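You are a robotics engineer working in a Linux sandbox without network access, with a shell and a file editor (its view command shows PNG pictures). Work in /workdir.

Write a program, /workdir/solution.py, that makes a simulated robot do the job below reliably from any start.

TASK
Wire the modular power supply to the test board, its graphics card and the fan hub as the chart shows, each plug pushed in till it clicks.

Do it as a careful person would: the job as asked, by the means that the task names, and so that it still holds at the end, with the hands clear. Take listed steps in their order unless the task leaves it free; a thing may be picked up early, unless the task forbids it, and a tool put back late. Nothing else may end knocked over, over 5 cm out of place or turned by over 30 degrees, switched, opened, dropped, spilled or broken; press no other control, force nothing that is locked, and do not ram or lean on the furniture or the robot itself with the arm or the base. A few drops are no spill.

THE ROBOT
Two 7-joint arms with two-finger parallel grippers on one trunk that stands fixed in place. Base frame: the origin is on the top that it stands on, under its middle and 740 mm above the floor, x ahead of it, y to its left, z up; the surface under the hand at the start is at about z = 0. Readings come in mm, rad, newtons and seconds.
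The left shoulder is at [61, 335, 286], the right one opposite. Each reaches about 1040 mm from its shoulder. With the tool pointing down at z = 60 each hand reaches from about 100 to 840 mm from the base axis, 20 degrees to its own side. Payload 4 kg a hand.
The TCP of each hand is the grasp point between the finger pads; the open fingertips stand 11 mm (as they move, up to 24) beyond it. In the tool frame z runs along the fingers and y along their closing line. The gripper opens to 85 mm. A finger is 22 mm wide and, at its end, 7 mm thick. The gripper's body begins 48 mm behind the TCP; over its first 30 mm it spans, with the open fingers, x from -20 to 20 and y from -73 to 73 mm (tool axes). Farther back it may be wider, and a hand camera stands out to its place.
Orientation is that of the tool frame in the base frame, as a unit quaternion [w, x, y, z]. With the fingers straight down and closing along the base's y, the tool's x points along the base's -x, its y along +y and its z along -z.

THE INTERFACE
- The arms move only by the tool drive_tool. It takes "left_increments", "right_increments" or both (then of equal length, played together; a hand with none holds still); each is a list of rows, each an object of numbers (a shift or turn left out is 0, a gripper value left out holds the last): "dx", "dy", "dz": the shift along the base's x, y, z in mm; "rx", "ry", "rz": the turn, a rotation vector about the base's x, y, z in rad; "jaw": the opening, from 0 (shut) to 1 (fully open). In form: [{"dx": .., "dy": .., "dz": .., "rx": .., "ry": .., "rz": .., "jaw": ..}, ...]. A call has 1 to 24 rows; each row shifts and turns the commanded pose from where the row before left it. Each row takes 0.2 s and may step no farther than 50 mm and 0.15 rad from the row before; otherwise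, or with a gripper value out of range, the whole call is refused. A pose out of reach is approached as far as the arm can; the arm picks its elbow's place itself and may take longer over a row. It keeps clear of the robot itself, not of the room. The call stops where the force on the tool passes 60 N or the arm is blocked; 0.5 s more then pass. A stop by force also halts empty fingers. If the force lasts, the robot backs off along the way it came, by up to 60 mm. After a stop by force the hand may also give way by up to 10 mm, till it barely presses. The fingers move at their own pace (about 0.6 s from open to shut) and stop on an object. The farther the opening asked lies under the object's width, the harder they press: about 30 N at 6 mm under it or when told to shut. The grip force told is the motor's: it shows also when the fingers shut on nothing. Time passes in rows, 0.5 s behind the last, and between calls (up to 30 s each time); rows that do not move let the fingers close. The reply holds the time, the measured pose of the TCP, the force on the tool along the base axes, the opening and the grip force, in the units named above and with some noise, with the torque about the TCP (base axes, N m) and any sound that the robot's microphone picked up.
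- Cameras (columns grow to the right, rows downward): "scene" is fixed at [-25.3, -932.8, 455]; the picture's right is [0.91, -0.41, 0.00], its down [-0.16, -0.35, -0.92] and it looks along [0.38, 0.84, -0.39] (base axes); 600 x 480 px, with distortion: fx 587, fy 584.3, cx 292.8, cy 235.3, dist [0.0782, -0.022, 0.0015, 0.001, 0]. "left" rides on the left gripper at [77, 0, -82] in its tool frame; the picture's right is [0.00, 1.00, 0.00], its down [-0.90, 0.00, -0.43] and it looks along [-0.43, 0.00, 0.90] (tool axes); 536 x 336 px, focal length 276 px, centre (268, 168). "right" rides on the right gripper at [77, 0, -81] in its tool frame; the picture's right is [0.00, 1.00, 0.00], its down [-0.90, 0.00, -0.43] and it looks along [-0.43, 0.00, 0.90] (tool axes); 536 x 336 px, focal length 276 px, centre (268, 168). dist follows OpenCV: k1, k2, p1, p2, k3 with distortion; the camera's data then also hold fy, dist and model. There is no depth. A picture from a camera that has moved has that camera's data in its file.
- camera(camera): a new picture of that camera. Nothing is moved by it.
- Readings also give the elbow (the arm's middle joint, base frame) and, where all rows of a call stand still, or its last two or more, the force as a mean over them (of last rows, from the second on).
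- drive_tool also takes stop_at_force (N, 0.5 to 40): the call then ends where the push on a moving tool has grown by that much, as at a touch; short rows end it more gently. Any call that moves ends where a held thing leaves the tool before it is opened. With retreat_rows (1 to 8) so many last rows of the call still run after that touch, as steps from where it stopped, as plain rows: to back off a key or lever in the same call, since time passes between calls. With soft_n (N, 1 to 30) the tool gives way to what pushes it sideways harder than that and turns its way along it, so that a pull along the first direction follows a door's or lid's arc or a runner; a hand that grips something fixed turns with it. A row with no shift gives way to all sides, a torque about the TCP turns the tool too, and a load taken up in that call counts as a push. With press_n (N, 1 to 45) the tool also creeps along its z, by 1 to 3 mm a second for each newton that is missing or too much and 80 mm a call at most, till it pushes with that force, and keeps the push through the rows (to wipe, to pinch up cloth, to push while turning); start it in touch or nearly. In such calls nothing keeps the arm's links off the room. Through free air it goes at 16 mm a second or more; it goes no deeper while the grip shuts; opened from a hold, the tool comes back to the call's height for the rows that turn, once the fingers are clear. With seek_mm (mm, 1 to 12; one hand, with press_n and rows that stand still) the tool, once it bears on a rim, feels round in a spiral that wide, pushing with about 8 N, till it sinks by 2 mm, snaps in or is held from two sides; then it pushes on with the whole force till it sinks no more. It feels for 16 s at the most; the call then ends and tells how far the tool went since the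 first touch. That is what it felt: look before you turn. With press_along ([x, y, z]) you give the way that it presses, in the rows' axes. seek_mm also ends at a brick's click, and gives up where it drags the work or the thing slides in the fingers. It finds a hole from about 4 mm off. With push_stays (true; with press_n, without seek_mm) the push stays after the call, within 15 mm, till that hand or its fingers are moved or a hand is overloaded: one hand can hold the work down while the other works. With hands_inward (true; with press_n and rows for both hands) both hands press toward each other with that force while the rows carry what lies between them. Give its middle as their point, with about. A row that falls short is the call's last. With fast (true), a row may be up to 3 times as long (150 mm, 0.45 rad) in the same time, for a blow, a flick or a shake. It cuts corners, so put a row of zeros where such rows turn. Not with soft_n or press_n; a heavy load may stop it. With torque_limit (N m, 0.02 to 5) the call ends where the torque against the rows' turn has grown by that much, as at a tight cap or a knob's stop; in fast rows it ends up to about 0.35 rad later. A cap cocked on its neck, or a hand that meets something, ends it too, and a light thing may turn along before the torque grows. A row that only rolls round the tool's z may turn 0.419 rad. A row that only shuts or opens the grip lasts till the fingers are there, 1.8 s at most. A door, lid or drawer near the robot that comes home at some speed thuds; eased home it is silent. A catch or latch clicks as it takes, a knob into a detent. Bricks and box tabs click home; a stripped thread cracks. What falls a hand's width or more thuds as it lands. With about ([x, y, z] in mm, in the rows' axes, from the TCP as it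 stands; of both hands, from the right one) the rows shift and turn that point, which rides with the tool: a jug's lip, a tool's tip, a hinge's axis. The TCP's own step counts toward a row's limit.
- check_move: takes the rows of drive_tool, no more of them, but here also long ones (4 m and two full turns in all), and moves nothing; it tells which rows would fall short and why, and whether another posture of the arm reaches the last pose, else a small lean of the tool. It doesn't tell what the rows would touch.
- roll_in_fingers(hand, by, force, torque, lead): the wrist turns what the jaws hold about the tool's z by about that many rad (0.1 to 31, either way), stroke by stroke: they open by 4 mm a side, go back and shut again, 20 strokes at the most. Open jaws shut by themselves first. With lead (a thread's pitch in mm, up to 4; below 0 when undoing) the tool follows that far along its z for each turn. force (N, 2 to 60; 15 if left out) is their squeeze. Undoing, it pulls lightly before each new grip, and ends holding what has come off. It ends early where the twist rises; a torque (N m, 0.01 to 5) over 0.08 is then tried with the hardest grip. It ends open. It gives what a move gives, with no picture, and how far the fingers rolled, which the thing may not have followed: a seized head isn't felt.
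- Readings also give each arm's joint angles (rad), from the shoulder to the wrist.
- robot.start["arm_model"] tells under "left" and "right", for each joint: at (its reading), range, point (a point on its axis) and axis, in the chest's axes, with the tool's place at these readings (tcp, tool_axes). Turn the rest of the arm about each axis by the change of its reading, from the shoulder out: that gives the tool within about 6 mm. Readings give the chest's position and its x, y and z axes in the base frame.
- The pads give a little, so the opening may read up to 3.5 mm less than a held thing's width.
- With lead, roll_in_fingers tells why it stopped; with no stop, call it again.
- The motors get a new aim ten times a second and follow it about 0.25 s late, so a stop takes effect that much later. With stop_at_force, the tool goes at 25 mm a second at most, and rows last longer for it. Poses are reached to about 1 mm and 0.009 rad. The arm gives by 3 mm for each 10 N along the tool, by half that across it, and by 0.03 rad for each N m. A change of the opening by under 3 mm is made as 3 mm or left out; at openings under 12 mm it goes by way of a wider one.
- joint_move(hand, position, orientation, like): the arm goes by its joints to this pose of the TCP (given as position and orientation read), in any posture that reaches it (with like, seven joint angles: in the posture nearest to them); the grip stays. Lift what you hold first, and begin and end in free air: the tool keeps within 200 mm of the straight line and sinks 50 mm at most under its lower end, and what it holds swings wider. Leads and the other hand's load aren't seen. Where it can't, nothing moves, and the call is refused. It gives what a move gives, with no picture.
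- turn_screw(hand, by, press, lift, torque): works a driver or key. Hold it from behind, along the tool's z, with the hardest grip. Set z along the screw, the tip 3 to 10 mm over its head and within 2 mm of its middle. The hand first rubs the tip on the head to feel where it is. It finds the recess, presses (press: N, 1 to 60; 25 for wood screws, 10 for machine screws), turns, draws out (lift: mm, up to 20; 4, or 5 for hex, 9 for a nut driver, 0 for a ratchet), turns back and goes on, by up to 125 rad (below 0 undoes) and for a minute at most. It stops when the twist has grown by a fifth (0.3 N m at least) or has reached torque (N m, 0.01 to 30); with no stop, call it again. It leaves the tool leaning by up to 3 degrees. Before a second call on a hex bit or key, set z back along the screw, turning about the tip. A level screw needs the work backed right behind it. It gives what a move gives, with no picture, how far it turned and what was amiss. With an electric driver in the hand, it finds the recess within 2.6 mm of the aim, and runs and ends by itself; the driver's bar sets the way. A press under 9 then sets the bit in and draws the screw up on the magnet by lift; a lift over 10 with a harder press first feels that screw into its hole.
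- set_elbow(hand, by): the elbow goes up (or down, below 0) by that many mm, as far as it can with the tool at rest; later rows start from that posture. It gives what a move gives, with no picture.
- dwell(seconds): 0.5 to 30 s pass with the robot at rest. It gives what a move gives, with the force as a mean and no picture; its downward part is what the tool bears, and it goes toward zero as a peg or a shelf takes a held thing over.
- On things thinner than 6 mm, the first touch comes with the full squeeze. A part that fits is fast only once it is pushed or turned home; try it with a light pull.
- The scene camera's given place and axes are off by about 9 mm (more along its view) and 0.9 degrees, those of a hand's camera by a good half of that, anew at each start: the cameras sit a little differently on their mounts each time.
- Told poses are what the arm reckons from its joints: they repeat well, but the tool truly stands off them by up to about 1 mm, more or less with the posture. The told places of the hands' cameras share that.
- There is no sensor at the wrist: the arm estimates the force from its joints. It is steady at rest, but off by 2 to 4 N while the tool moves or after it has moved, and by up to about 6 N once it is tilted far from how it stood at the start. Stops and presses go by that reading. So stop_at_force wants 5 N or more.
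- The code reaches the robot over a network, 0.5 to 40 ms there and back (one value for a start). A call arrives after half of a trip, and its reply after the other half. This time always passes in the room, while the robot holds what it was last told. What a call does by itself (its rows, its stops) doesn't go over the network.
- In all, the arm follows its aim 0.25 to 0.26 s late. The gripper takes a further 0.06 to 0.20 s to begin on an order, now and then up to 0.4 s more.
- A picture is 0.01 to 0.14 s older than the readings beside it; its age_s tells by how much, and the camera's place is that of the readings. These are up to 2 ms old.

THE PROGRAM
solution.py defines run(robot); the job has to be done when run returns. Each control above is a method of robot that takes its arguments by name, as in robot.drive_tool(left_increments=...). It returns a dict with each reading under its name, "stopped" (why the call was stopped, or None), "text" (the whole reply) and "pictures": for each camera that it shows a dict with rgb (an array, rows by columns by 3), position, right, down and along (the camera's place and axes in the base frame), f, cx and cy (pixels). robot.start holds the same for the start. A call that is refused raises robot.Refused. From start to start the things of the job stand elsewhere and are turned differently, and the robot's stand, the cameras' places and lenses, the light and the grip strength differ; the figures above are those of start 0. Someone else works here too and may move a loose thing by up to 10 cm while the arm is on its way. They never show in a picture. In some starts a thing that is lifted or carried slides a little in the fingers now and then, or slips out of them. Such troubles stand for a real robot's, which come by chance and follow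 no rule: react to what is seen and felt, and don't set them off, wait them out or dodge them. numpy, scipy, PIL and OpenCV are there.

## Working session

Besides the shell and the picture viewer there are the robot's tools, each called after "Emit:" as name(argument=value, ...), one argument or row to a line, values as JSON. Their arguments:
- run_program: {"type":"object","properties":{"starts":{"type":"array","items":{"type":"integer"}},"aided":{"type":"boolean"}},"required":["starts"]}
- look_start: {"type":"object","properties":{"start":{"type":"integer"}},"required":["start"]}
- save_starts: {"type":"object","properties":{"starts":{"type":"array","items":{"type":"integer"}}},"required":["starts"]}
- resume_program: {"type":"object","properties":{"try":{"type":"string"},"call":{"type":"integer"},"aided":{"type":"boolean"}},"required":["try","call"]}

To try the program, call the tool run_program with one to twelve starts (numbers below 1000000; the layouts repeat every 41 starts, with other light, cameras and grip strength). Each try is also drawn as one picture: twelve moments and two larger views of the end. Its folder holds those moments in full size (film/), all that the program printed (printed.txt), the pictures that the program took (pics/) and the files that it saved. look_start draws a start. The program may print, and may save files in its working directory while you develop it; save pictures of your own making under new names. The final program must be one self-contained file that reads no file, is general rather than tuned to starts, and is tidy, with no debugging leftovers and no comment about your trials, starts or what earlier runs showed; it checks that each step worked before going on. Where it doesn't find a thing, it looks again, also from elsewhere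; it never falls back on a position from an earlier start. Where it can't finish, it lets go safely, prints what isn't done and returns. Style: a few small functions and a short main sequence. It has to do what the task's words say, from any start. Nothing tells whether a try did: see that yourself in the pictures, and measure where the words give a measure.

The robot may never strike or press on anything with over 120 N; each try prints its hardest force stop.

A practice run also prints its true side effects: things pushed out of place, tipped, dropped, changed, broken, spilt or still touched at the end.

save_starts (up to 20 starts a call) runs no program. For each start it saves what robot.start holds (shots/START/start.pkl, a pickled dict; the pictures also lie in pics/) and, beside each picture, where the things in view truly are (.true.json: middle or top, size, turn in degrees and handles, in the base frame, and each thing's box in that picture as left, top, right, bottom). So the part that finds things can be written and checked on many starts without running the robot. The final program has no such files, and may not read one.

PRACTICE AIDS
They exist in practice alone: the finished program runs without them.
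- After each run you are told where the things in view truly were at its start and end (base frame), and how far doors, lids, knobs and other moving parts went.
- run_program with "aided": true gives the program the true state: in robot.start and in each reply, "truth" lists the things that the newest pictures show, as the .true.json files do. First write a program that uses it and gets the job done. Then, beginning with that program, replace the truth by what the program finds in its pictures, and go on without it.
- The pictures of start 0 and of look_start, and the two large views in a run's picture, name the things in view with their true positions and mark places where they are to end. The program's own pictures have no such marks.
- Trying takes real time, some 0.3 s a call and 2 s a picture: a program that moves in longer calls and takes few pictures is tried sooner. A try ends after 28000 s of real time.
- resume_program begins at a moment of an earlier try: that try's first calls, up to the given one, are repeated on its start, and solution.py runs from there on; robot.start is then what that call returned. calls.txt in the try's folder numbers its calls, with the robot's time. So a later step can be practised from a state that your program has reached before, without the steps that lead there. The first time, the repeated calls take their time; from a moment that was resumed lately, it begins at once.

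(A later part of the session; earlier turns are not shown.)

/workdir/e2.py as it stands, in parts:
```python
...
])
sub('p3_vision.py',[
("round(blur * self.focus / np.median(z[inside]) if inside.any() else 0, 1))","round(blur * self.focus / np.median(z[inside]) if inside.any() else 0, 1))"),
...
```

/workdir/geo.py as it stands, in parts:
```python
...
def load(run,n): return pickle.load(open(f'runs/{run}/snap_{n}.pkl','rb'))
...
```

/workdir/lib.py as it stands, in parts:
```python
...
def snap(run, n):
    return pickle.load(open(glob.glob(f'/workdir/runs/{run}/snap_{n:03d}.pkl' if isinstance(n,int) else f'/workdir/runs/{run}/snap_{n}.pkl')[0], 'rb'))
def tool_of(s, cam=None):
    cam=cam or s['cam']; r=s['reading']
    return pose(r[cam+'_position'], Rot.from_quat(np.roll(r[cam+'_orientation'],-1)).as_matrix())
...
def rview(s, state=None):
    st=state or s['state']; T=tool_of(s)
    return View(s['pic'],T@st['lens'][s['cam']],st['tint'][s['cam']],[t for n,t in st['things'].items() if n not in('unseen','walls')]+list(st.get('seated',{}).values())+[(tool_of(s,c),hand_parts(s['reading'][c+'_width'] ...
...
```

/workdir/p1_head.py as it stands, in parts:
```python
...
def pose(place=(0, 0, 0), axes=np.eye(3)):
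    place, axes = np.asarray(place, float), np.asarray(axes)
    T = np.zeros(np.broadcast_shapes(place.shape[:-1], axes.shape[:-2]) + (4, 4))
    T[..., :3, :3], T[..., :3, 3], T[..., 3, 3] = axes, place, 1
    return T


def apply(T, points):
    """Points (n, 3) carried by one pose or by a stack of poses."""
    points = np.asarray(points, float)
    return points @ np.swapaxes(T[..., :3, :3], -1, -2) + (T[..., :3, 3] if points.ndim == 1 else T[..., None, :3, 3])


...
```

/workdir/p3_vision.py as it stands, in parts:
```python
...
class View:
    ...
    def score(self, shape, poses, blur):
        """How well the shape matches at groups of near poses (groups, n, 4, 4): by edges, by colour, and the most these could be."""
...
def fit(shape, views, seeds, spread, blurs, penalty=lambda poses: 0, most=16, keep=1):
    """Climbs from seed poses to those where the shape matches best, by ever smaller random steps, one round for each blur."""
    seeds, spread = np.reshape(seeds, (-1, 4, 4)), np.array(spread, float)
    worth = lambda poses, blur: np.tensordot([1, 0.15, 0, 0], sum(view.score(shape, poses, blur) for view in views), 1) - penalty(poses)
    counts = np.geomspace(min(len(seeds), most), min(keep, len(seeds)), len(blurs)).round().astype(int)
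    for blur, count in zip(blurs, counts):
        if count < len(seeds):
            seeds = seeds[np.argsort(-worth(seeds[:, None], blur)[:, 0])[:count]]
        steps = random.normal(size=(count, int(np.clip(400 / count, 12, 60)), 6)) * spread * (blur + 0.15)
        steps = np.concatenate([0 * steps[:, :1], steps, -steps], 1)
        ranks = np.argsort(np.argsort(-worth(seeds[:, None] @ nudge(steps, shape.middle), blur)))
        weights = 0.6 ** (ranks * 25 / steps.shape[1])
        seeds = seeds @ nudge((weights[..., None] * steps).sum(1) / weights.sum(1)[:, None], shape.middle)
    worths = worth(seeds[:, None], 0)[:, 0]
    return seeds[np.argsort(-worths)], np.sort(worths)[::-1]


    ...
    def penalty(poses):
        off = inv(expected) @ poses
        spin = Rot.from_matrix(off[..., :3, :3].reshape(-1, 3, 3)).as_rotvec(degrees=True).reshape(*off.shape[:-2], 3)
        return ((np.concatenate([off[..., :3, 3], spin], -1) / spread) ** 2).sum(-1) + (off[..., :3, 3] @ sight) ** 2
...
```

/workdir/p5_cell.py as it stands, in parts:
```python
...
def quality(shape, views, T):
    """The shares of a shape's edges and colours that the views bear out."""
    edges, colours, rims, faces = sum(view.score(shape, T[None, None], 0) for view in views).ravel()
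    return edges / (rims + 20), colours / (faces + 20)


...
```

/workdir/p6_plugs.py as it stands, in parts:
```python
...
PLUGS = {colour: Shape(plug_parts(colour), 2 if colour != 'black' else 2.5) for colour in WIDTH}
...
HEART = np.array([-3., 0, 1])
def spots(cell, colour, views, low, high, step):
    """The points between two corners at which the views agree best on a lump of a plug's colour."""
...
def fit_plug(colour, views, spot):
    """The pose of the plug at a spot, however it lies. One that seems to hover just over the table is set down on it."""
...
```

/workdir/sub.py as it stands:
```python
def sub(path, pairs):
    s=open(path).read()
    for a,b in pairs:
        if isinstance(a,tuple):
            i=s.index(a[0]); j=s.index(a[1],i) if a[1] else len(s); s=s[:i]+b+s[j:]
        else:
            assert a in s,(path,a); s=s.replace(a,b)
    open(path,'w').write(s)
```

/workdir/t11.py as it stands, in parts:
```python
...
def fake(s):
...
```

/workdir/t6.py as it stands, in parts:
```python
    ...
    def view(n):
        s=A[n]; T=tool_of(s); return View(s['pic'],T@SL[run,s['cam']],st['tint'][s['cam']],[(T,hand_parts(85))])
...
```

```bash
cd /workdir; python3 - <<'E'
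from sub import sub
sub('p3_vision.py',[
("""    worth = lambda poses, blur: np.tensordot([1, 0.15, 0, 0], sum(view.score(shape, poses, blur) for view in views), 1) - penalty(poses)
""","""
    def worth(poses, blur, weights=(1, 0.15, 0, 0)):
        return np.tensordot(weights, sum(view.score(shape, poses, blur) for view in views), 1) - penalty(poses)
"""),
("""    worths = worth(seeds[:, None], 0)[:, 0]
""","""    worths = worth(seeds[:, None], 0, (1, 0.3, -0.2, 0))[:, 0]  # In the end, edges that are due but missing count against a pose.
""")])
E
cat > t56.py <<'E'
from t11 import *
def pairs(runs):
    for run in runs:
        N=pickle.load(open(f'runs/{run}/notes.pkl','rb'))
        for n,what,col,P in N:
            if what!='refit': continue
            a,b=snap(run,n-1),snap(run,n)
            if a['cam']==b['cam'] or not a['state']['grip'][a['cam']] or b['state']['call']-a['state']['call']>12: continue
            g=a['state']['grip'][a['cam']]; E=tool_of(a)@inv(g.pose)
            ts=[t for s in (a,b) for t in s['truth'] if t['name'].startswith(col) and 'plug' in t['name']]
            if not ts: continue
            t=min(ts,key=lambda t:norm(E[:3,3]-t['centre']))
            yield run,n,col,g,E,P,t,[rview(a),rview(b)]
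def err(P,t):
    c=apply(P,[-8.8,0,1.8]); dy=(np.degrees(np.arctan2(P[1,1],P[0,1]))-90-(t['yaw']+90)+180)%360-180
    return f"{norm(c-t['centre']):4.1f} {np.degrees(np.arccos(-P[2,0]))-t['tilt']:4.0f} {dy:4.0f}"
RUNS=[f'024_start{s}' for s in (0,3,9,10,12,14,17,20,21,25,37,38)]
if __name__=='__main__':
    for run,n,col,g,E,P,t,views in pairs(RUNS):
        if g.kind!='lead' and norm(apply(P,[-8.8,0,1.8])-t['centre'])<3.5: continue
        c=fake(snap(run,n)); h=apply(E,HEART)
        sp=spots(c,col,views,h-30,h+30,2)
        out=f'{run[9:]} {n} {col} {g.kind} old {err(P,t)} q{np.round(quality(PLUGS[col],views,P),2)} |'
        for s in sp[:1]+[h]:
            G=fit_plug(col,views,s)[0]; out+=f' d{norm(s-h):.0f} {err(G,t)} q{np.round(quality(PLUGS[col],views,G),2)} |'
        print(out,flush=True)
E
python3 t56.py
```

```text
0 75 white lead old 16.1   60 -152 q[ 0.19 -0.34] | d0 24.3   38 -154 q[ 0.21 -0.33] |
0 77 white lead old 15.8   65 -153 q[ 0.2  -0.19] | d0 27.1   22   28 q[ 0.28 -0.2 ] |
3 114 red lead old  4.9    1  100 q[0.17 0.57] | d22  4.1   -0    3 q[0.3  0.42] | d0 17.4  -21  119 q[ 0.19 -0.2 ] |
3 116 red lead old  4.5    5  100 q[0.18 0.58] | d12  1.3    1    2 q[0.33 0.58] | d0 17.4   34   69 q[0.27 0.64] |
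3 174 red lead old  2.5    4 -168 q[0.31 0.71] | d3  1.0    2   -8 q[0.33 0.7 ] | d0  1.0    2   -4 q[0.31 0.7 ] |
3 176 red lead old  3.6    7 -172 q[0.29 0.57] | d2  0.8    1   -5 q[0.32 0.64] | d0  1.6    3  -18 q[0.32 0.64] |
9 38 black nose old  4.3  -20   -1 q[0.22 0.51] | d6  1.2    1   -0 q[0.28 0.36] | d0  1.2    1   -0 q[0.28 0.36] |
9 40 black nose old  7.5  -37   -0 q[0.26 0.58] | d4  0.7   -1    0 q[0.28 0.48] | d0  0.6   -1    0 q[0.28 0.48] |
9 43 black body old 19.5  -31   -1 q[ 0.25 -0.28] | d21 24.9   20  179 q[ 0.23 -0.09] | d0  1.2    5   -1 q[ 0.29 -0.05] |
9 45 black body old 16.5  -62   -1 q[0.11 0.09] | d19 24.0   10  178 q[0.22 0.13] | d0  0.5   -1   -0 q[0.27 0.15] |
9 130 white lead old 14.6   37 -165 q[0.11 0.05] | d8 12.4   62   89 q[0.16 0.3 ] | d0 11.5   52   80 q[0.16 0.31] |
9 132 white lead old 11.0   34 -159 q[0.13 0.12] | d0  4.4    0    1 q[0.22 0.22] |
9 135 white body old  8.9   46 -179 q[ 0.22 -0.  ] | d0 11.7   42  178 q[ 0.21 -0.  ] |
9 237 red lead old  4.5   -2  -42 q[0.28 0.05] | d0  0.9    0   -3 q[0.33 0.06] |
9 239 red lead old 12.6    5  -30 q[0.23 0.15] | d0  1.9    4   -3 q[0.26 0.2 ] |
9 242 red body old 13.8    4    0 q[0.26 0.18] | d0 11.4    4 -166 q[0.18 0.18] |
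9 244 red body old 23.0    8    0 q[ 0.21 -0.24] | d0 16.7   15 -180 q[0.33 0.23] |
10 26 black nose old  7.9  -30   -0 q[0.22 0.08] | d8  3.2   18   -1 q[0.23 0.14] | d0  1.9   16    0 q[0.24 0.14] |
12 25 black lead old 10.4    4  179 q[ 0.26 -0.15] | d0  7.3  -10  172 q[ 0.22 -0.17] |
12 105 white lead old  5.8    1   -5 q[ 0.22 -0.05] | d41 39.3  -36   -4 q[0.08 0.46] | d0  1.1    2    2 q[ 0.31 -0.08] |
12 107 white lead old  5.4    5   -6 q[ 0.24 -0.08] | d0  0.7    4    3 q[ 0.31 -0.07] |
12 131 red lead old  8.3    6 -143 q[0.12 0.39] | d0  6.3   22   46 q[0.17 0.33] |
12 133 red lead old 10.9   17 -130 q[0.2  0.33] | d0  4.1   11   54 q[0.17 0.46] |
12 136 red body old 16.5   44  -91 q[ 0.15 -0.32] | d16  0.1    1   29 q[0.21 0.32] | d0 11.7   15  -96 q[0.27 0.02] |
12 138 red body old 22.1   30  -85 q[ 0.23 -0.21] | d15  6.9   44  103 q[ 0.29 -0.04] | d0  9.7   36   99 q[ 0.22 -0.19] |
17 123 black flat old 11.8    1   13 q[0.12 0.37] | d7  3.9    0   -0 q[0.22 0.49] | d0  3.6   -2    1 q[0.25 0.48] |
17 125 black flat old  9.5    1   13 q[0.15 0.39] | d8  4.1   -2    1 q[0.26 0.46] | d0  2.1   -2    0 q[0.28 0.49] |
17 173 white lead old  3.6    7   88 q[0.16 0.44] | d6  2.0    2    1 q[0.3  0.58] | d0  1.8    1    1 q[0.31 0.58] |
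17 175 white lead old  3.1    6   89 q[0.15 0.42] | d6  1.2    1    2 q[0.32 0.58] | d0  1.2    1    2 q[0.32 0.58] |
20 36 black body old  3.9   12    1 q[ 0.2  -0.13] | d25 38.5  130    9 q[ 0.17 -0.01] | d0  1.8   13 -180 q[ 0.23 -0.13] |
20 211 white lead old  0.8    2    6 q[0.32 0.86] | d5  0.8    2    6 q[0.32 0.86] | d0  0.8    2    5 q[0.32 0.87] |
20 213 white lead old  0.9    2    8 q[0.34 0.35] | d6  0.8    2    7 q[0.34 0.35] | d0  0.8    2    7 q[0.34 0.35] |
20 250 red lead old  1.2   -3    3 q[0.28 0.21] | d0  1.0   -2    1 q[0.28 0.22] |
20 252 red lead old  0.8   -2   -1 q[0.25 0.13] | d0  0.9   -2   -0 q[0.26 0.13] |
21 105 white lead old 17.7   12  133 q[0.09 0.14] | d0 15.8   28  -93 q[0.14 0.15] |
21 107 white lead old 12.3    7  146 q[0.19 0.02] | d0 16.9   21  -87 q[0.15 0.1 ] |
21 152 red lead old  1.9    2  172 q[0.23 0.56] | d0  3.6   -1   -2 q[0.26 0.6 ] |
21 154 red lead old  2.3    4  178 q[0.25 0.46] | d0  4.4    2   -6 q[0.31 0.51] |
21 164 red lead old  6.0   -1 -178 q[0.28 0.49] | d0  2.2   -2    0 q[0.3  0.47] |
21 166 red lead old  5.1   -1 -178 q[0.27 0.4 ] | d0  1.9    1   -3 q[0.29 0.51] |
25 171 red lead old  3.9   -2 -150 q[0.18 0.56] | d0  3.1    0    2 q[0.24 0.5 ] |
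25 173 red lead old  7.4   -1 -156 q[0.2  0.72] | d0  6.3   -0    0 q[0.31 0.6 ] |
25 176 red body old  5.8   -9   72 q[ 0.2  -0.05] | d0  8.1  -16  -66 q[0.27 0.08] |
25 178 red body old 12.5   -4  112 q[0.18 0.15] | d0  0.9   -7  -35 q[0.32 0.03] |
25 195 red lead old 87.3   69   58 q[ 0.11 -0.88] | d0 100.1   -9   87 q[ 0.09 -0.82] |
25 197 red lead old 95.4   62  -30 q[ 0.17 -0.63] | d0 95.8   49  -96 q[ 0.16 -0.52] |
38 80 white lead old 11.4    6 -165 q[ 0.1  -0.39] | d0  4.2    6   24 q[0.2 0. ] |
38 82 white lead old  6.7    2 -179 q[0.2  0.14] | d0  2.8    4 -179 q[0.19 0.18] |
```

```bash
cd /workdir && wc -l p*.py && cat p1_head.py p2_arm.py
```

```text
   82 p1_head.py
  254 p2_arm.py
  190 p3_vision.py
   75 p4_things.py
  118 p5_cell.py
  117 p6_plugs.py
  261 p7_plan.py
  310 p8_act.py
 1407 total
"""Wires the modular power supply to the test board, its graphics card and the fan hub.

Lengths are in mm. A plug's frame has x along its nose, z towards its latch and its origin on the front of its body.
A socket's frame is that of the plug seated in it.
"""
import itertools
from contextlib import suppress
from types import SimpleNamespace as Record

import cv2
import numpy as np
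from numpy.linalg import inv, norm
from scipy.optimize import least_squares
from scipy.spatial.transform import Rotation as Rot

random = np.random.default_rng(0)


class Trouble(Exception):
    """A step did not work out."""


# ---------------------------------------------------------------- geometry

def turn(axes, *degrees):
    angles = np.stack(np.broadcast_arrays(*degrees), -1)
    return Rot.from_euler(axes, angles.reshape(-1, len(axes)), degrees=True).as_matrix().reshape(*angles.shape[:-1], 3, 3)


def pose(place=(0, 0, 0), axes=np.eye(3)):
    place, axes = np.asarray(place, float), np.asarray(axes)
    T = np.zeros(np.broadcast_shapes(place.shape[:-1], axes.shape[:-2]) + (4, 4))
    T[..., :3, :3], T[..., :3, 3], T[..., 3, 3] = axes, place, 1
    return T


def apply(T, points):
    """Points (n, 3) carried by one pose or by a stack of poses."""
    points = np.asarray(points, float)
    return points @ np.swapaxes(T[..., :3, :3], -1, -2) + (T[..., :3, 3] if points.ndim == 1 else T[..., None, :3, 3])


def unit(v):
    return v / (norm(v, axis=-1, keepdims=True) + 1e-9)


def raised(T, by):
    return pose([0, 0, by]) @ T


def change(A, B):
    """Shift and rotation vector from pose A to pose B."""
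    return B[:3, 3] - A[:3, 3], Rot.from_matrix(B[:3, :3] @ A[:3, :3].T).as_rotvec()


def between(*poses):
    """Poses in short steps from the first pose (left out) through the others."""
    path = []
    for A, B in zip(poses, poses[1:]):
        move, spin = change(A, B)
        n = int(max(1, np.ceil(norm(move) / 130), np.ceil(norm(spin) / 0.6)))
        path += [pose(A[:3, 3] + move * k / n, Rot.from_rotvec(spin * k / n).as_matrix() @ A[:3, :3]) for k in range(1, n + 1)]
    return path


def box_gap(points, low, high):
    """Signed distance from points to a box."""
    out = np.maximum(low - points, points - high)
    return norm(np.maximum(out, 0), axis=-1) + np.minimum(out.max(-1), 0)


def angle(A, B):
    """The angles between the axes of poses, in rad."""
    return np.arccos(np.clip(((A[..., :3, :3] * B[..., :3, :3]).sum((-1, -2)) - 1) / 2, -1, 1))


def ahead(by):
    return pose([by, 0, 0])


def back(by):
    return pose([0, 0, -by])


# ---------------------------------------------------------------- arms

LIMITS = np.array([[-3.05, 3.05], [-2.19, 2.19], [-3.05, 3.05], [0.04, 2.53], [-3.05, 3.05], [-2.04, 2.04], [-3.05, 3.05]])
UPPER, FORE, HAND = 421.0, 314.5, 309.5
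HAND_BALLS = np.array([[0, 0, -70, 25], [0, 48, -66, 20], [0, -48, -66, 20], [0, 32, -34, 17], [0, -32, -34, 17], [0, 0, -110, 40],
                       [0, 0, -160, 46], [0, 0, -230, 46], [0, 0, -310, 55], [83, 0, -94, 20], [55, 25, -160, 22], [55, -25, -160, 22]], float)
RADII = np.r_[55, 55, 60, 70, 50, 45, HAND_BALLS[:, 3]]
BLOCKED = 100
OVER_LEADS = 190


def tip(width):
    """How far the fingertips stand beyond the TCP at an opening."""
    return 11.1 + 0.93 * (np.sqrt(57.15 ** 2 - (width / 2 - 4.8) ** 2) - 43)


def crowding(gaps, wanted):
    """A cost for gaps that are smaller than wanted, and a far higher one for overlaps."""
    return 6 * np.clip(1 - gaps / wanted, 0, 1) ** 2 + BLOCKED * (gaps < 0) * (1 - gaps / 20)


class Arm:
    def __init__(self, cell, name):
        self.cell, self.name = cell, name
        self.side = 1 if name == 'left' else -1
        self.shoulder = np.array([60., 330 * self.side, 286])
        self.signs = np.array([-self.side, 1, self.side, 1, self.side, 1, self.side])
        self.lens, self.tint, self.rest = inv(self.tool) @ told(cell.last['pictures'][name]), np.zeros(2), self.joints
        self.grip = None

    def read(self, what):
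        return np.array(self.cell.last[f'{self.name}_{what}'], float)

    @property
    def tool(self):
        return pose(self.read('position'), Rot.from_quat(np.roll(self.read('orientation'), -1)).as_matrix())

    @property
    def joints(self):
        return self.read('joint angles')

    @property
    def width(self):
        return float(self.read('width'))

    @property
    def fingers(self):
        return [(0, side * (self.width / 2 + 4), tip(self.width) - z) for side in (-1, 1) for z in (8, 30)]

    @property
    def force(self):
        return self.read('contact_force')

    @property
    def plug(self):
        return self.tool @ inv(self.grip.pose)

    @property
    def other(self):
        return self.cell.right if self.side > 0 else self.cell.left

    def forward(self, q):
        """Tool poses and the middles of the balls that stand for the arm, at joint angles (n, 7)."""
        q = np.atleast_2d(q) * self.signs
        upper = Rot.from_euler('ZYZ', q[:, :3]).as_matrix()
        fore = upper @ Rot.from_euler('Y', q[:, 3:4]).as_matrix()
        hand = fore @ Rot.from_euler('ZYZ', q[:, 4:]).as_matrix() * [-1, -1, 1]
        elbow = self.shoulder + UPPER * upper[:, :, 2]
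        T = pose(elbow + FORE * fore[:, :, 2] + HAND * hand[:, :, 2], hand)
        links = [self.shoulder + k * UPPER * upper[:, :, 2] for k in (0.3, 0.55, 0.8, 1)] + [elbow + k * FORE * fore[:, :, 2] for k in (0.3, 0.65)]
        return T, np.concatenate([np.stack(links, 1), apply(T, HAND_BALLS[:, :3])], 1)

    def postures(self, T):
        """Joint angles that put the tool at T, for many places of the elbow; stretched out where T is too far."""
        wrist = apply(T, [0, 0, -HAND])
        way, reach = unit(wrist - self.shoulder), np.clip(norm(wrist - self.shoulder), 150, UPPER + FORE - 0.01)
        near = (UPPER ** 2 - FORE ** 2 + reach ** 2) / (2 * reach)
        up, swing = unit([0, 0, 1.] - way * way[2]), np.radians(np.arange(-80, 81, 8))[:, None]
        elbow = near * way + np.sqrt(max(UPPER ** 2 - near ** 2, 1)) * (np.cos(swing) * up + np.sin(swing) * np.cross(way, up))
        upper, fore = unit(elbow), unit(reach * way - elbow)
        hinge = unit(np.cross(upper, fore))
        first = Rot.from_matrix(np.stack([np.cross(hinge, upper), hinge, upper], -1)).as_euler('ZYZ')
        last = Rot.from_matrix(np.stack([np.cross(hinge, fore), hinge, fore], 1) @ T[:3, :3] * [-1, -1, 1]).as_euler('ZYZ')
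        bend = np.arccos(np.clip((upper * fore).sum(1), -1, 1))
        both = lambda angles: (angles, angles * [1, -1, 1] + [np.pi, 0, np.pi])
        q = np.vstack([np.c_[a, bend, b] for a in both(first) for b in both(last)]) * self.signs
        return (q + np.pi) % (2 * np.pi) - np.pi

    def from_pedestal(self, points):
        return box_gap(points, self.shoulder - [20, 20, 286], self.shoulder + 20) - 45

    def room(self, points, others=None):
        """The distance from points to the things around and to the other arm (at joint angles `others`)."""
        (tool,), (balls,) = self.other.forward(self.other.joints if others is None else others)
        gaps = norm(points[..., None, :] - np.r_[balls, apply(tool, self.other.fingers)], axis=-1) - np.r_[RADII, [12] * 4]
        return np.min([self.cell.clearance(points), gaps.min(-1), self.other.from_pedestal(points)], 0)

    def cost(self, q, others=None):
        """How badly postures near the joints' limits and whatever the arm could touch."""
        balls = self.forward(q)[1]
        room = np.minimum(q - LIMITS[:, 0], LIMITS[:, 1] - q)
        cost = crowding(room - 0.06, 0.25).sum(1) + BLOCKED * (q[:, 3] < 0.3) + (707 - balls[:, 3, 2]) / 400
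        gaps = self.room(balls, others)
        gaps[:, 5:] = np.minimum(gaps[:, 5:], self.from_pedestal(balls[:, 5:]) - 20)
        return cost + crowding(gaps - RADII, np.where(RADII > 44, 60, 20)).sum(1)

    def stretch(self, wrists):
        """A cost for places of the wrist that are too near the shoulder or too far from it."""
        return crowding(230 - np.abs(norm(wrists - self.shoulder, axis=-1) - 490), 60)

    def roughly(self, poses):
        """A quick stand-in for the cost of many tool poses that leaves the arm's postures out."""
        balls = apply(poses, HAND_BALLS[:, :3])
        way = balls[:, 8] - self.shoulder
        gaps = np.min([self.cell.clearance(balls), self.from_pedestal(balls) - 20, self.other.from_pedestal(balls)], 0)
        return (self.stretch(balls[:, 8]) + crowding(gaps - HAND_BALLS[:, 3], 20).sum(1)
                + 4 * np.clip(-(unit(unit(way) - [0, 0, 1.5]) * poses[:, :3, 2]).sum(1), 0, 1))

    def plan(self, path, start=None, others=(None,)):
        """The cheapest chain of postures along tool poses, running on from the joint angles `start` if given.

        `others` tells where the other arm stands at each pose; its last entry holds for the remaining ones."""
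        last, total, trail = (self.joints if start is None else start)[None], np.zeros(1), []
        for k, T in enumerate(path):
            q = self.postures(T)
            jump = np.abs(q[:, None] - last[None])
            swerve = jump[..., 1] * np.maximum(jump[..., 0], jump[..., 2]) + jump[..., 4] * jump[..., 5]
            rough = 20 * swerve ** 2 + BLOCKED * ((jump.max(2) > 1.3) | (swerve > 0.45))
            through = total + 0.3 * (jump ** 2).sum(2) + rough * (start is not None or k > 0)
            trail.append((q, through.argmin(1)))
            cost = self.cost(q, others[min(k, len(others) - 1)])
            total, last = through.min(1) + np.where(cost < BLOCKED, cost / np.sqrt(len(path)), cost), q
        k, chain = total.argmin(), []
        for q, back in reversed(trail):
            chain.insert(0, q[k])
            k = back[k]
        return total.min(), chain

    def move_joints(self, T, q):
        try:
            reply = self.cell.call('joint_move', hand=self.name, position=T[:3, 3].tolist(), like=q.tolist(),
                                   orientation=np.roll(Rot.from_matrix(T[:3, :3]).as_quat(), 1).tolist())
        except Trouble:
            reply = self.shift(between(self.tool, T)[0], force=18)
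        if reply['stopped'] or norm(change(self.tool, T)[0]) > 20:
            raise Trouble(f'the {self.name} arm did not get there: {reply["stopped"]}')

    def follow(self, *goals, then=()):
        """Moves the tool along straight lines through the goals, in postures from which the poses `then` can follow."""
        path = between(self.tool, *goals)
        for k, T in enumerate(path):
            cost, chain = self.plan(path[k:] + list(then), self.joints)
            if cost >= BLOCKED:
                raise Trouble(f'no free way for the {self.name} arm')
            self.move_joints(T, chain[0])

    def above(self, q):
        """A posture near q with the hand drawn back and its fingers lifted over the leads."""
        (T,), _ = self.forward(q)
        lift = OVER_LEADS - apply(T, [0, 0, 24.])[2]
        near = self.postures(raised(T @ back(lift / 3), 0.75 * lift))
        return q if lift < 30 else near[np.argmin(norm(near - q, axis=1) + self.cost(near) / 20)]

    def way_to(self, q):
        """Postures in short steps along a free way for the empty hand to the posture q."""
        def costs(postures):
            tools = self.forward(postures)[0]
            tips, astray = self.room(apply(tools, self.fingers)).min(1), np.maximum(tools[:, 2, 3] - 600, 0) + np.maximum(50 - tools[:, 0, 3], 0)
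            return self.cost(postures) + 20 * np.clip(1 - tips / 110, 0, 2) ** 2 + BLOCKED * (tips < 16) + astray / 25
        way = np.array([self.joints, *np.linspace(self.above(self.joints), self.above(q), 3), q])
        ends, share = costs(way[[0, -1]]).max(), np.linspace(0, 1, 12)[1:, None, None]
        for tries, doubt in enumerate((0, 0.2, 0.4, 0.3, 0.15, 0.8, 0.5, 0.3, 0.2, 1.2, 0.8, 0.5, 0.3, 0.2, 0.1)):
            n = 50 if doubt else 1
            ways = way + random.normal(size=(n, 5, 7)) * np.linspace(0, doubt, n)[:, None, None] * [[0], [0.6], [1], [0.6], [0]]
            legs = np.diff(ways, axis=1)
            along = costs((ways[:, None, :-1] + legs[:, None] * share).reshape(-1, 7)).reshape(n, -1)
            best = np.argmin(along.mean(1) + along.max(1) / 4 + 2 * norm(legs, axis=2).sum(1))
            way = ways[best]
            if along[best].max() < ends + 3 + 3 * tries:
                return [step for a, b in itertools.pairwise(way) for step in np.linspace(a, b, int(np.abs(b - a).max() / 0.8) + 2)[1:]]
        raise Trouble(f'no free way for the {self.name} arm')

    def reach(self, goal, q):
        """Brings the empty hand to a goal and posture. Where the arm does not go as planned, the way is planned anew."""
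        for _ in range(3):
            for step in self.way_to(q):
                if min(np.abs(step - end).max() for end in (self.joints, q)) > 0.12:
                    self.move_joints(self.forward(step)[0][0], step)
                    if np.abs(step - self.joints).max() > 0.45:
                        break
            else:
                return self.move_joints(goal, q)
        raise Trouble(f'the {self.name} arm did not get there')

    def withdraw(self):
        """Draws the open hand back and up from among the leads, giving way to any that catches on it."""
        self.shift(self.tool @ back(60), force=12)
        for _ in range(6):
            lift = OVER_LEADS - apply(self.tool, [0, 0, 24.])[2]
            if lift < 30 or not self.shift(raised(self.tool @ back(lift / 3), 0.75 * lift), force=12)['stopped']:
                break
            self.shift(pose(30 * unit(self.force * [1, 1, 0.3] + random.normal(size=3))) @ self.tool, force=12)

    def retire(self):
        if np.abs(self.joints - self.rest).max() > 0.25:
            self.reach(self.forward(self.rest)[0][0], self.rest)

    def drive(self, rows, **options):
        return self.cell.call('drive_tool', **{self.name + '_increments': rows}, **options)

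    def shift(self, goal, step=25., force=20):
        """A short straight move that ends early if it meets that force."""
        move, spin = change(self.tool, goal)
        n = int(np.clip(np.ceil(max(norm(move) / step, norm(spin) / 0.1)), 1, 24))
        return self.drive([dict(zip(('dx', 'dy', 'dz', 'rx', 'ry', 'rz'), (np.r_[move, spin] / n).tolist()))] * n, stop_at_force=force)

    def ease(self, goal):
        """Moves gently to a goal close by."""
        for force in (8, 14):
            if not self.shift(goal, 3, force)['stopped']:
                break
        if norm(change(self.tool, goal)[0]) > 3:
            raise Trouble(f'something is in the way of the {self.name} hand')

    def jaws(self, width):
        self.drive([{'jaw': float(np.clip(width / 85, 0, 1))}])
        return self.width

    def see(self):
        picture = self.cell.robot.camera(camera=self.name)['pictures'][self.name]
        return View(picture, self.tool @ self.lens, self.tint, self.cell.known())

    def look(self, points, distance, way, unlike=()):
        """Takes a picture of one or more points from about that distance and direction, and from elsewhere than the views `unlike`."""
        n, way, points = 1500, unit(np.array(way, float)), np.atleast_2d(points)
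        target = points.mean(0)
        ways = unit(way + random.normal(size=(n, 3)) * np.linspace(0, 0.7, n)[:, None])
        eyes = target + ways * distance * random.uniform(1, 1.4, (n, 1))
        right = unit(np.cross(random.normal(size=(n, 3)), ways))
        poses = pose(eyes, np.stack([right, np.cross(right, ways), -ways], -1) @ turn('x', -6)) @ inv(self.lens)
        costs = 10 * norm(ways - way, axis=1) + 10 * norm(eyes - target, axis=1) / distance + norm(poses - self.tool, axis=1)[:, :2].sum(1)
        costs += BLOCKED * (self.room(apply(poses, self.fingers)).min(1) < 45)
        costs += 30 * np.mean([self.cell.hidden(point, eyes, self.other) for point in points], 0)
        for view in unlike:
            costs += 20 * np.clip(1 - norm(ways - unit(view.camera[:3, 3] - target), axis=1) / 0.7, 0, 1)
        options = [(costs[k], poses[k], *self.plan([poses[k]])) for k in np.argsort(costs + self.roughly(poses))[:50]]
        for cost, T, effort, (q,) in sorted(options, key=lambda option: option[0] + option[2])[:4]:
            if cost + effort < BLOCKED:
                with suppress(Trouble):
                    self.reach(T, q)
                    return self.see()
        raise Trouble(f'the {self.name} hand cannot look there')
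```

```bash
cd /workdir && cat p3_vision.py p4_things.py
```

```text
# ---------------------------------------------------------------- seeing

# Log ratios red/green and blue/green and log brightness, each against the mat: means, then spreads.
COLOURS = {'black': ([0.3, -0.1, -1.1], [0.13, 0.08, 0.35]), 'blue': ([-0.08, 0.43, -0.8], [0.16, 0.12, 0.4]),
           'white': ([0.3, -0.16, 0.0], [0.09, 0.06, 0.33]), 'red': ([1.35, -0.1, -1.1], [0.3, 0.13, 0.45]),
           'yellow': ([0.55, -0.8, -0.2], [0.15, 0.25, 0.45]), 'green': ([-0.05, -0.5, -0.4], [0.15, 0.13, 0.35]),
           'mat': ([0, 0, -0.2], [0.05, 0.04, 0.4]), 'wire': None, 'any': ([0, 0, 0], [9, 9, 9])}


def box(colour, x, y, z):
    return Record(colour=colour, low=np.array([min(x), min(y), min(z)], float), high=np.array([max(x), max(y), max(z)], float))


def ray_hits(origin, ways, part):
    """How many times its own length each ray goes till it enters a box; infinite where it misses."""
    ways = 1 / (ways + np.float32(1e-9))
    a, b = (part.low - origin).astype('f') * ways, (part.high - origin).astype('f') * ways
    near, far = np.minimum(a, b), np.maximum(a, b)
    near, far = np.maximum(np.maximum(near[..., 0], near[..., 1]), near[..., 2]), np.minimum(np.minimum(far[..., 0], far[..., 1]), far[..., 2])
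    return np.where((near < far) & (near > 0), near, np.inf)


class Shape:
    """A thing made of boxes, sampled along the rims of its faces and all over them, as far as `reach` from its origin."""

    def __init__(self, parts, step, reach=np.inf):
        self.parts, self.colours = parts, sorted({part.colour for part in parts})
        rows = []
        for part, (k, i, j), side in itertools.product(parts, ((0, 1, 2), (1, 2, 0), (2, 0, 1)), (0, 1)):
            size, e = part.high - part.low, np.eye(3)
            corner, normal = part.low + side * size * e[k], (2 * side - 1) * e[k]
            spread = lambda axis, gap: (np.arange(n := int(np.ceil(size[axis] / gap))) + 0.5)[:, None] / n * size * e[axis]
            tail = lambda along, area: [*along, *normal, area, self.colours.index(part.colour)]
            for a, b in ((i, j), (j, i)):
                line = spread(a, step)
                rows += [[*(corner + p + end * size * e[b]), *tail(size * e[a] / len(line), 0)] for p in line for end in (0, 1)]
            if part.colour != 'any':
                grid = (spread(i, 1.3 * step)[:, None] + spread(j, 1.3 * step)).reshape(-1, 3)
                rows += [[*(corner + p), *tail([0, 0, 0], size[i] * size[j] / len(grid))] for p in grid]
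        rows = np.array(rows, 'f')
        rows = rows[norm(rows[:, :3], axis=1) < reach]
        rows = rows[np.all([box_gap(rows[:, :3] + 0.1 * rows[:, 6:9], part.low, part.high) > -0.01 for part in parts], 0)]
        self.points, self.along, self.normals, self.areas, self.layers = rows[:, :3], rows[:, 3:6], rows[:, 6:9], rows[:, 9], rows[:, 10]
        self.middle = self.points.mean(0)

    def facing(self, eyes):
        """How squarely each sample is seen from each eye; zero where it is turned away or hidden."""
        ways = (self.points - eyes[:, None]).astype('f')
        clear = np.all([ray_hits(eyes[:, None], ways, part) > 0.999 for part in self.parts], 0)
        return np.maximum(-(unit(ways) * self.normals).sum(-1), 0) * clear


class View:
    """A picture, ready for shapes to be held against it. `known` lists the poses and boxes of what else is in it."""

    def __init__(self, picture, camera, tint, known=()):
        self.picture, self.camera, self.tint, self.maps = picture, camera, tint, (None,)
        self.focus, self.centre = picture['f'], (picture['cx'], picture['cy'])
        image = cv2.GaussianBlur(picture['rgb'].astype('f'), (0, 0), 0.7)
        self.tones = tones(image) - np.r_[tint, 0].astype('f')
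        mat = norm(self.tones[..., :2], axis=-1) < 0.1
        self.tones[..., 2] -= np.median(self.tones[..., 2][mat]) if mat.mean() > 0.04 else np.percentile(self.tones[..., 2], 75)
        dx, dy = cv2.Scharr(image, -1, 1, 0) / 32, cv2.Scharr(image, -1, 0, 1) / 32
        edges = np.dstack([(dy * dy - dx * dx).mean(2), -2 * (dx * dy).mean(2)])
        self.edges = edges / (cv2.dilate(norm(edges, axis=2), np.ones((5, 5))) + (1 + 0.015 * image.mean(2)) ** 2)[..., None]
        v, u = np.mgrid[0.5:mat.shape[0]:2, 0.5:mat.shape[1]:2]
        rays = np.dstack([(u - self.centre[0]) / self.focus, (v - self.centre[1]) / self.focus, np.ones_like(u)]) @ camera[:3, :3].T
        depth, behind = np.full(u.shape, 1e4, 'f'), np.full(u.shape, -1, np.int8)
        for T, parts in known:
            eye, ways = apply(inv(T), camera[:3, 3]), (rays @ T[:3, :3]).astype('f')
            for part in parts:
                hits = ray_hits(eye, ways, part)
                behind[hits < depth] = list(COLOURS).index(part.colour)
                depth = np.minimum(depth, hits)
        self.depth, self.behind = (grid.repeat(2, 0).repeat(2, 1) for grid in (depth, behind))

    def among(self, known, correction=pose()):
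        return View(self.picture, correction @ self.camera, self.tint, known)

    def likeness(self, colour):
        mean, spread = np.array(COLOURS[colour], 'f')
        return np.tanh(2 - (self.tones - mean) ** 2 @ spread ** -2 / 3)

    def evidence(self, colour):
        """From -1 to 1, how much each pixel speaks for a new thing of that colour. A known thing that may look so explains it away."""
        if colour == 'wire':
            return -self.likeness('mat') * (self.behind < 0)
        if isinstance(colour, tuple):
            return np.max([self.likeness(strand) for strand in colour], 0)
        explained = np.isin(self.behind, [list(COLOURS).index(name) for name in (colour, 'any')])
        return np.minimum(self.likeness(colour), 1 - explained).astype('f')

    def glance(self, colour, points, blur):
        """The evidence for a colour around points, and which of them are in sight."""
        x, y, z = apply(inv(self.camera), points).T
        u, v = (np.round(k / np.maximum(z, 1) * self.focus + centre).astype(int) for k, centre in zip((x, y), self.centre))
        inside = (u >= 0) & (u < self.depth.shape[1]) & (v >= 0) & (v < self.depth.shape[0]) & (z > 1)
        seen = self.layers([colour], round(blur * self.focus / np.median(z[inside]) if inside.any() else 0, 1))[v * inside, u * inside]
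        return seen[:, 2], inside & (z < seen[:, 3] + 3)

    def layers(self, colours, blur):
        """Blurred maps of edges, colour and depth, one under the other for the colours."""
        if self.maps[0] != (colours, blur):
            soft = lambda image: cv2.GaussianBlur(image, (0, 0), blur) if blur else image
            edges = soft(self.edges) * np.float32(np.hypot(1, blur))
            self.maps = (colours, blur), np.vstack([np.dstack([edges, soft(self.evidence(colour)), self.depth]) for colour in colours])
        return self.maps[1]

    def score(self, shape, poses, blur):
        """How well the shape matches at groups of near poses (groups, n, 4, 4): by edges, by colour, and the most these could be."""
        local = (inv(self.camera) @ poses).astype('f')
        facing = shape.facing(inv(local[:, 0])[:, :3, 3])
        used = facing.any(0) | (np.arange(len(shape.areas)) == 0)
        facing, areas, layers = facing[:, None, used], shape.areas[used], shape.layers[used]
        x, y, z = np.moveaxis(local[..., :3, :3] @ shape.points[used].T + local[..., :3, 3:], 2, 0)
        tx, ty, tz = np.moveaxis(local[..., :3, :3] @ shape.along[used].T, 2, 0)
        far = np.median(z)
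        z = np.maximum(z, 1)
        x, y = x / z, y / z
        tx, ty = tx - x * tz, ty - y * tz
        u, v = x * self.focus + self.centre[0], y * self.focus + self.centre[1]
        height, width = self.depth.shape
        pixels = round(2 * blur * self.focus / max(far, 60)) / 2
        maps = self.layers(shape.colours, pixels)
        seen = cv2.remap(maps, u.reshape(-1, len(areas)), (v + layers * height).reshape(-1, len(areas)), cv2.INTER_LINEAR).reshape(*u.shape, 4)
        shown = (u > 0) & (u < width - 1) & (v > 0) & (v < height - 1) & (z < seen[..., 3] + 3)
        length = np.sqrt(tx * tx + ty * ty) + np.float32(1e-6)
        rims, faces = shown * np.minimum(5 * facing, 1), shown * facing * areas
        return np.stack([(rims * (seen[..., 0] * (tx * tx - ty * ty) + seen[..., 1] * 2 * tx * ty) / length).sum(-1), (faces * seen[..., 2]).sum(-1),
                         (rims * length).sum(-1), faces.sum(-1)])


def told(picture):
    return pose(picture['position'], np.stack([picture[k] for k in ('right', 'down', 'along')], 1))


def tones(image):
    red, green, blue = np.moveaxis(np.log(image + np.float32(6)), -1, 0)
    return np.dstack([red - green, blue - green, green])


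def mat_tint(rgb):
    """The commonest colour in a picture of the mat."""
    ratios = tones(cv2.blur(rgb.astype('f'), (5, 5)))[..., :2].reshape(-1, 2)[::7]
    ratios = ratios[ratios[:, 1] - ratios[:, 0] > np.median(ratios[:, 1] - ratios[:, 0])]
    return np.median(ratios, 0)


def nudge(steps, pivot):
    """Poses that shift by steps[..., :3] and turn by steps[..., 3:] degrees about a pivot."""
    axes = Rot.from_rotvec(steps[..., 3:].reshape(-1, 3), degrees=True).as_matrix().reshape(*steps.shape[:-1], 3, 3)
    return pose(steps[..., :3] + pivot - axes @ pivot, axes)


def fit(shape, views, seeds, spread, blurs, penalty=lambda poses: 0, most=16, keep=1):
    """Climbs from seed poses to those where the shape matches best, by ever smaller random steps, one round for each blur."""
    seeds, spread = np.reshape(seeds, (-1, 4, 4)), np.array(spread, float)

    def worth(poses, blur, weights=(1, 0.15, 0, 0)):
        return np.tensordot(weights, sum(view.score(shape, poses, blur) for view in views), 1) - penalty(poses)
    counts = np.geomspace(min(len(seeds), most), min(keep, len(seeds)), len(blurs)).round().astype(int)
    for blur, count in zip(blurs, counts):
        if count < len(seeds):
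            seeds = seeds[np.argsort(-worth(seeds[:, None], blur)[:, 0])[:count]]
        steps = random.normal(size=(count, int(np.clip(400 / count, 12, 60)), 6)) * spread * (blur + 0.15)
        steps = np.concatenate([0 * steps[:, :1], steps, -steps], 1)
        ranks = np.argsort(np.argsort(-worth(seeds[:, None] @ nudge(steps, shape.middle), blur)))
        weights = 0.6 ** (ranks * 25 / steps.shape[1])
        seeds = seeds @ nudge((weights[..., None] * steps).sum(1) / weights.sum(1)[:, None], shape.middle)
    worths = worth(seeds[:, None], 0, (1, 0.3, -0.2, 0))[:, 0]  # In the end, edges that are due but missing count against a pose.
    return seeds[np.argsort(-worths)], np.sort(worths)[::-1]


def fading(first, rounds):
    return np.geomspace(first + 0.1, 0.1, rounds) - 0.1


def straying(expected, spread, views=()):
    """A penalty on poses for lying off an expected one, whose doubt is `spread` (mm and degrees along its axes).

    A single view tells little of distance, so a shift along its line of sight counts much more."""
    sight = 5 / max(spread[:3]) * unit(apply(inv(expected), views[0].camera[:3, 3])) if len(views) == 1 else np.zeros(3)

    def penalty(poses):
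        off = inv(expected) @ poses
        spin = Rot.from_matrix(off[..., :3, :3].reshape(-1, 3, 3)).as_rotvec(degrees=True).reshape(*off.shape[:-2], 3)
        return ((np.concatenate([off[..., :3, 3], spin], -1) / spread) ** 2).sum(-1) + (off[..., :3, 3] @ sight) ** 2
    return penalty


# ---------------------------------------------------------------- the things of the job

WIDTH = {'black': 52.4, 'blue': 22.6, 'white': 18.8, 'red': 14.6}
LEAD = {'black': 335, 'blue': 335, 'white': 430, 'red': 430}
WIRE = {'black': 12, 'blue': 6, 'white': 8, 'red': 7}
STRANDS = {'black': ('red', 'yellow'), 'blue': ('blue',), 'white': ('yellow',), 'red': ('red',)}
NOSE = {'black': 3.9, 'blue': 2.2, 'white': 3.9, 'red': 3.9}


def span(half):
    return -half, half


def pads(width):
    return [box('any', span(11), side * (width / 2 + np.array(layer)), (tip(width) - 37.2, tip(width)))
            for side in (-1, 1) for layer in ((0.15, 1.6), (1.6, 6.75))]


def hand_parts(width):
    links = [box('any', span(x), (side * width / 2, side * (width / 2 + y)), (-60, tip(width) - z))
             for side in (-1, 1) for x, y, z in ((8, 15, 8), (14, 24, 37))]
    return pads(width) + links + [box('any', span(14), span(73), (-80, -32)), box('any', span(40), span(45), (-300, -75))]


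def plug_parts(colour):
    half = WIDTH[colour] / 2
    pins = [y + np.array(span(1.7)) for y in (-7.7, -2.6, 2.6, 7.7)] if colour == 'blue' else [span(half - 1.35)]
    return [box(colour, (-13.2, 0), span(half), span(5)), box(colour, (-13.6, 7), span(2.9), (7.4, 8.6)), box('wire', (-34, -13.2), span(2), span(2)),
            *[box(colour, (0, 9.8), y, span(NOSE[colour] - 0.15)) for y in pins]]


def socket_parts(colour):
    half, high = WIDTH[colour] / 2 + 0.5, NOSE[colour] + 1.8
    return [box(colour, (0, 13), span(half), span(high)), box('any', (-0.05, 0), span(half - 1.5), span(high - 1.5)),
            box('yellow', (1.5, 4.1), span(3.1), (high, high + 1.4))]


def carried(T, parts):
    """Boxes moved by a pose that turns by right angles only."""
    return [box(part.colour, *apply(T, [part.low, part.high]).T) for part in parts]


def upright(x, y, z, lug):
    return pose([x, y, z], turn('ZY', lug, 90))


# Each fixture with its place on the bench, as seen from the power supply; its largest parts come first.
FIXTURES = {
    'power supply': Record(
        place=pose([0, 0, 0]),
        sockets={'black': pose([-83.3, 35.3, 30]), 'blue': pose([-83.3, -40.8, 30]), 'white': pose([-83.3, 35.3, 63.8]), 'red': pose([-83.3, -40.8, 63.8])},
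        parts=[box('black', span(70), span(74.5), (0, 85))]),
    'test board': Record(
        place=pose([-151, 215.5, 0]),
        sockets={'black': upright(36, -76.3, 32.5, -90), 'white': upright(101, 44.5, 32.5, 0), 'red': upright(-59.5, -60.6, 116.5, 180)},
        parts=[box('white', span(127.5), span(101.6), (0, 8)), box('black', span(114), span(88), (8, 19.5)), box('black', (-70, -53), (-80.5, 60), (26, 103.4)),
               box('any', (-34, 98), (-45.4, -41.6), (19.5, 51.5)), box('black', (-5, 65), (-28, 42), (19.5, 58.6)), box('any', (-53, -51), (-80.5, 95), (19.5, 104.6)),
               box('any', (-72, -52), (95, 96.5), (19.5, 105)), box('any', (-20, 60), (68, 96), (19.5, 50)), box('white', (85, 100), (72, 92), (19.5, 46))]),
    'fan hub': Record(
        place=pose([-241, 0, 0]),
        sockets={'blue': upright(6, 0, 26, 0)},
        parts=[box('black', span(21.2), span(35.2), (0, 12)), box('green', span(19), span(33), (12, 13)), box('white', span(11.5), span(57.5), (0, 2))]
        + [box('white', (-15.3, -10.9), (y - 5, y + 5), (13, 18.6)) for y in (-24, -8, 8, 24)]),
}
BENCH = [part for fixture in FIXTURES.values() for part in carried(fixture.place, fixture.parts[:3])]
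for fixture in FIXTURES.values():
    fixture.parts += [part for colour, T in fixture.sockets.items() for part in carried(T, socket_parts(colour))]
BLACK_LOOP = [box('any', (-172, -142), (35, 70), (30, 60)), box('any', (-170, -138), (70, 180), (42, 90)), box('any', (-156, -108), (130, 180), (60, 124))]
WALLS = [box('any', (230, 400), span(2000), (0, 2000)), box('any', span(2000), (730, 900), (0, 2000))]
CHART, CHART_LEAN = [box('any', (0, 100), span(235), (0, 305))], pose(axes=turn('y', 29))
CHART_FOOT = [box('white', (0, 14), span(210), (0, 0.5)), box('mat', (-14, 0), span(210), (0, 0.4))]
UNSEEN = [box('any', (120, 800), span(800), (0, 125)), box('any', (400, 800), (-150, 800), (0, 270)), box('any', (590, 800), span(800), (0, 2000)),
          box('any', span(800), (480, 800), (0, 2000))]
```

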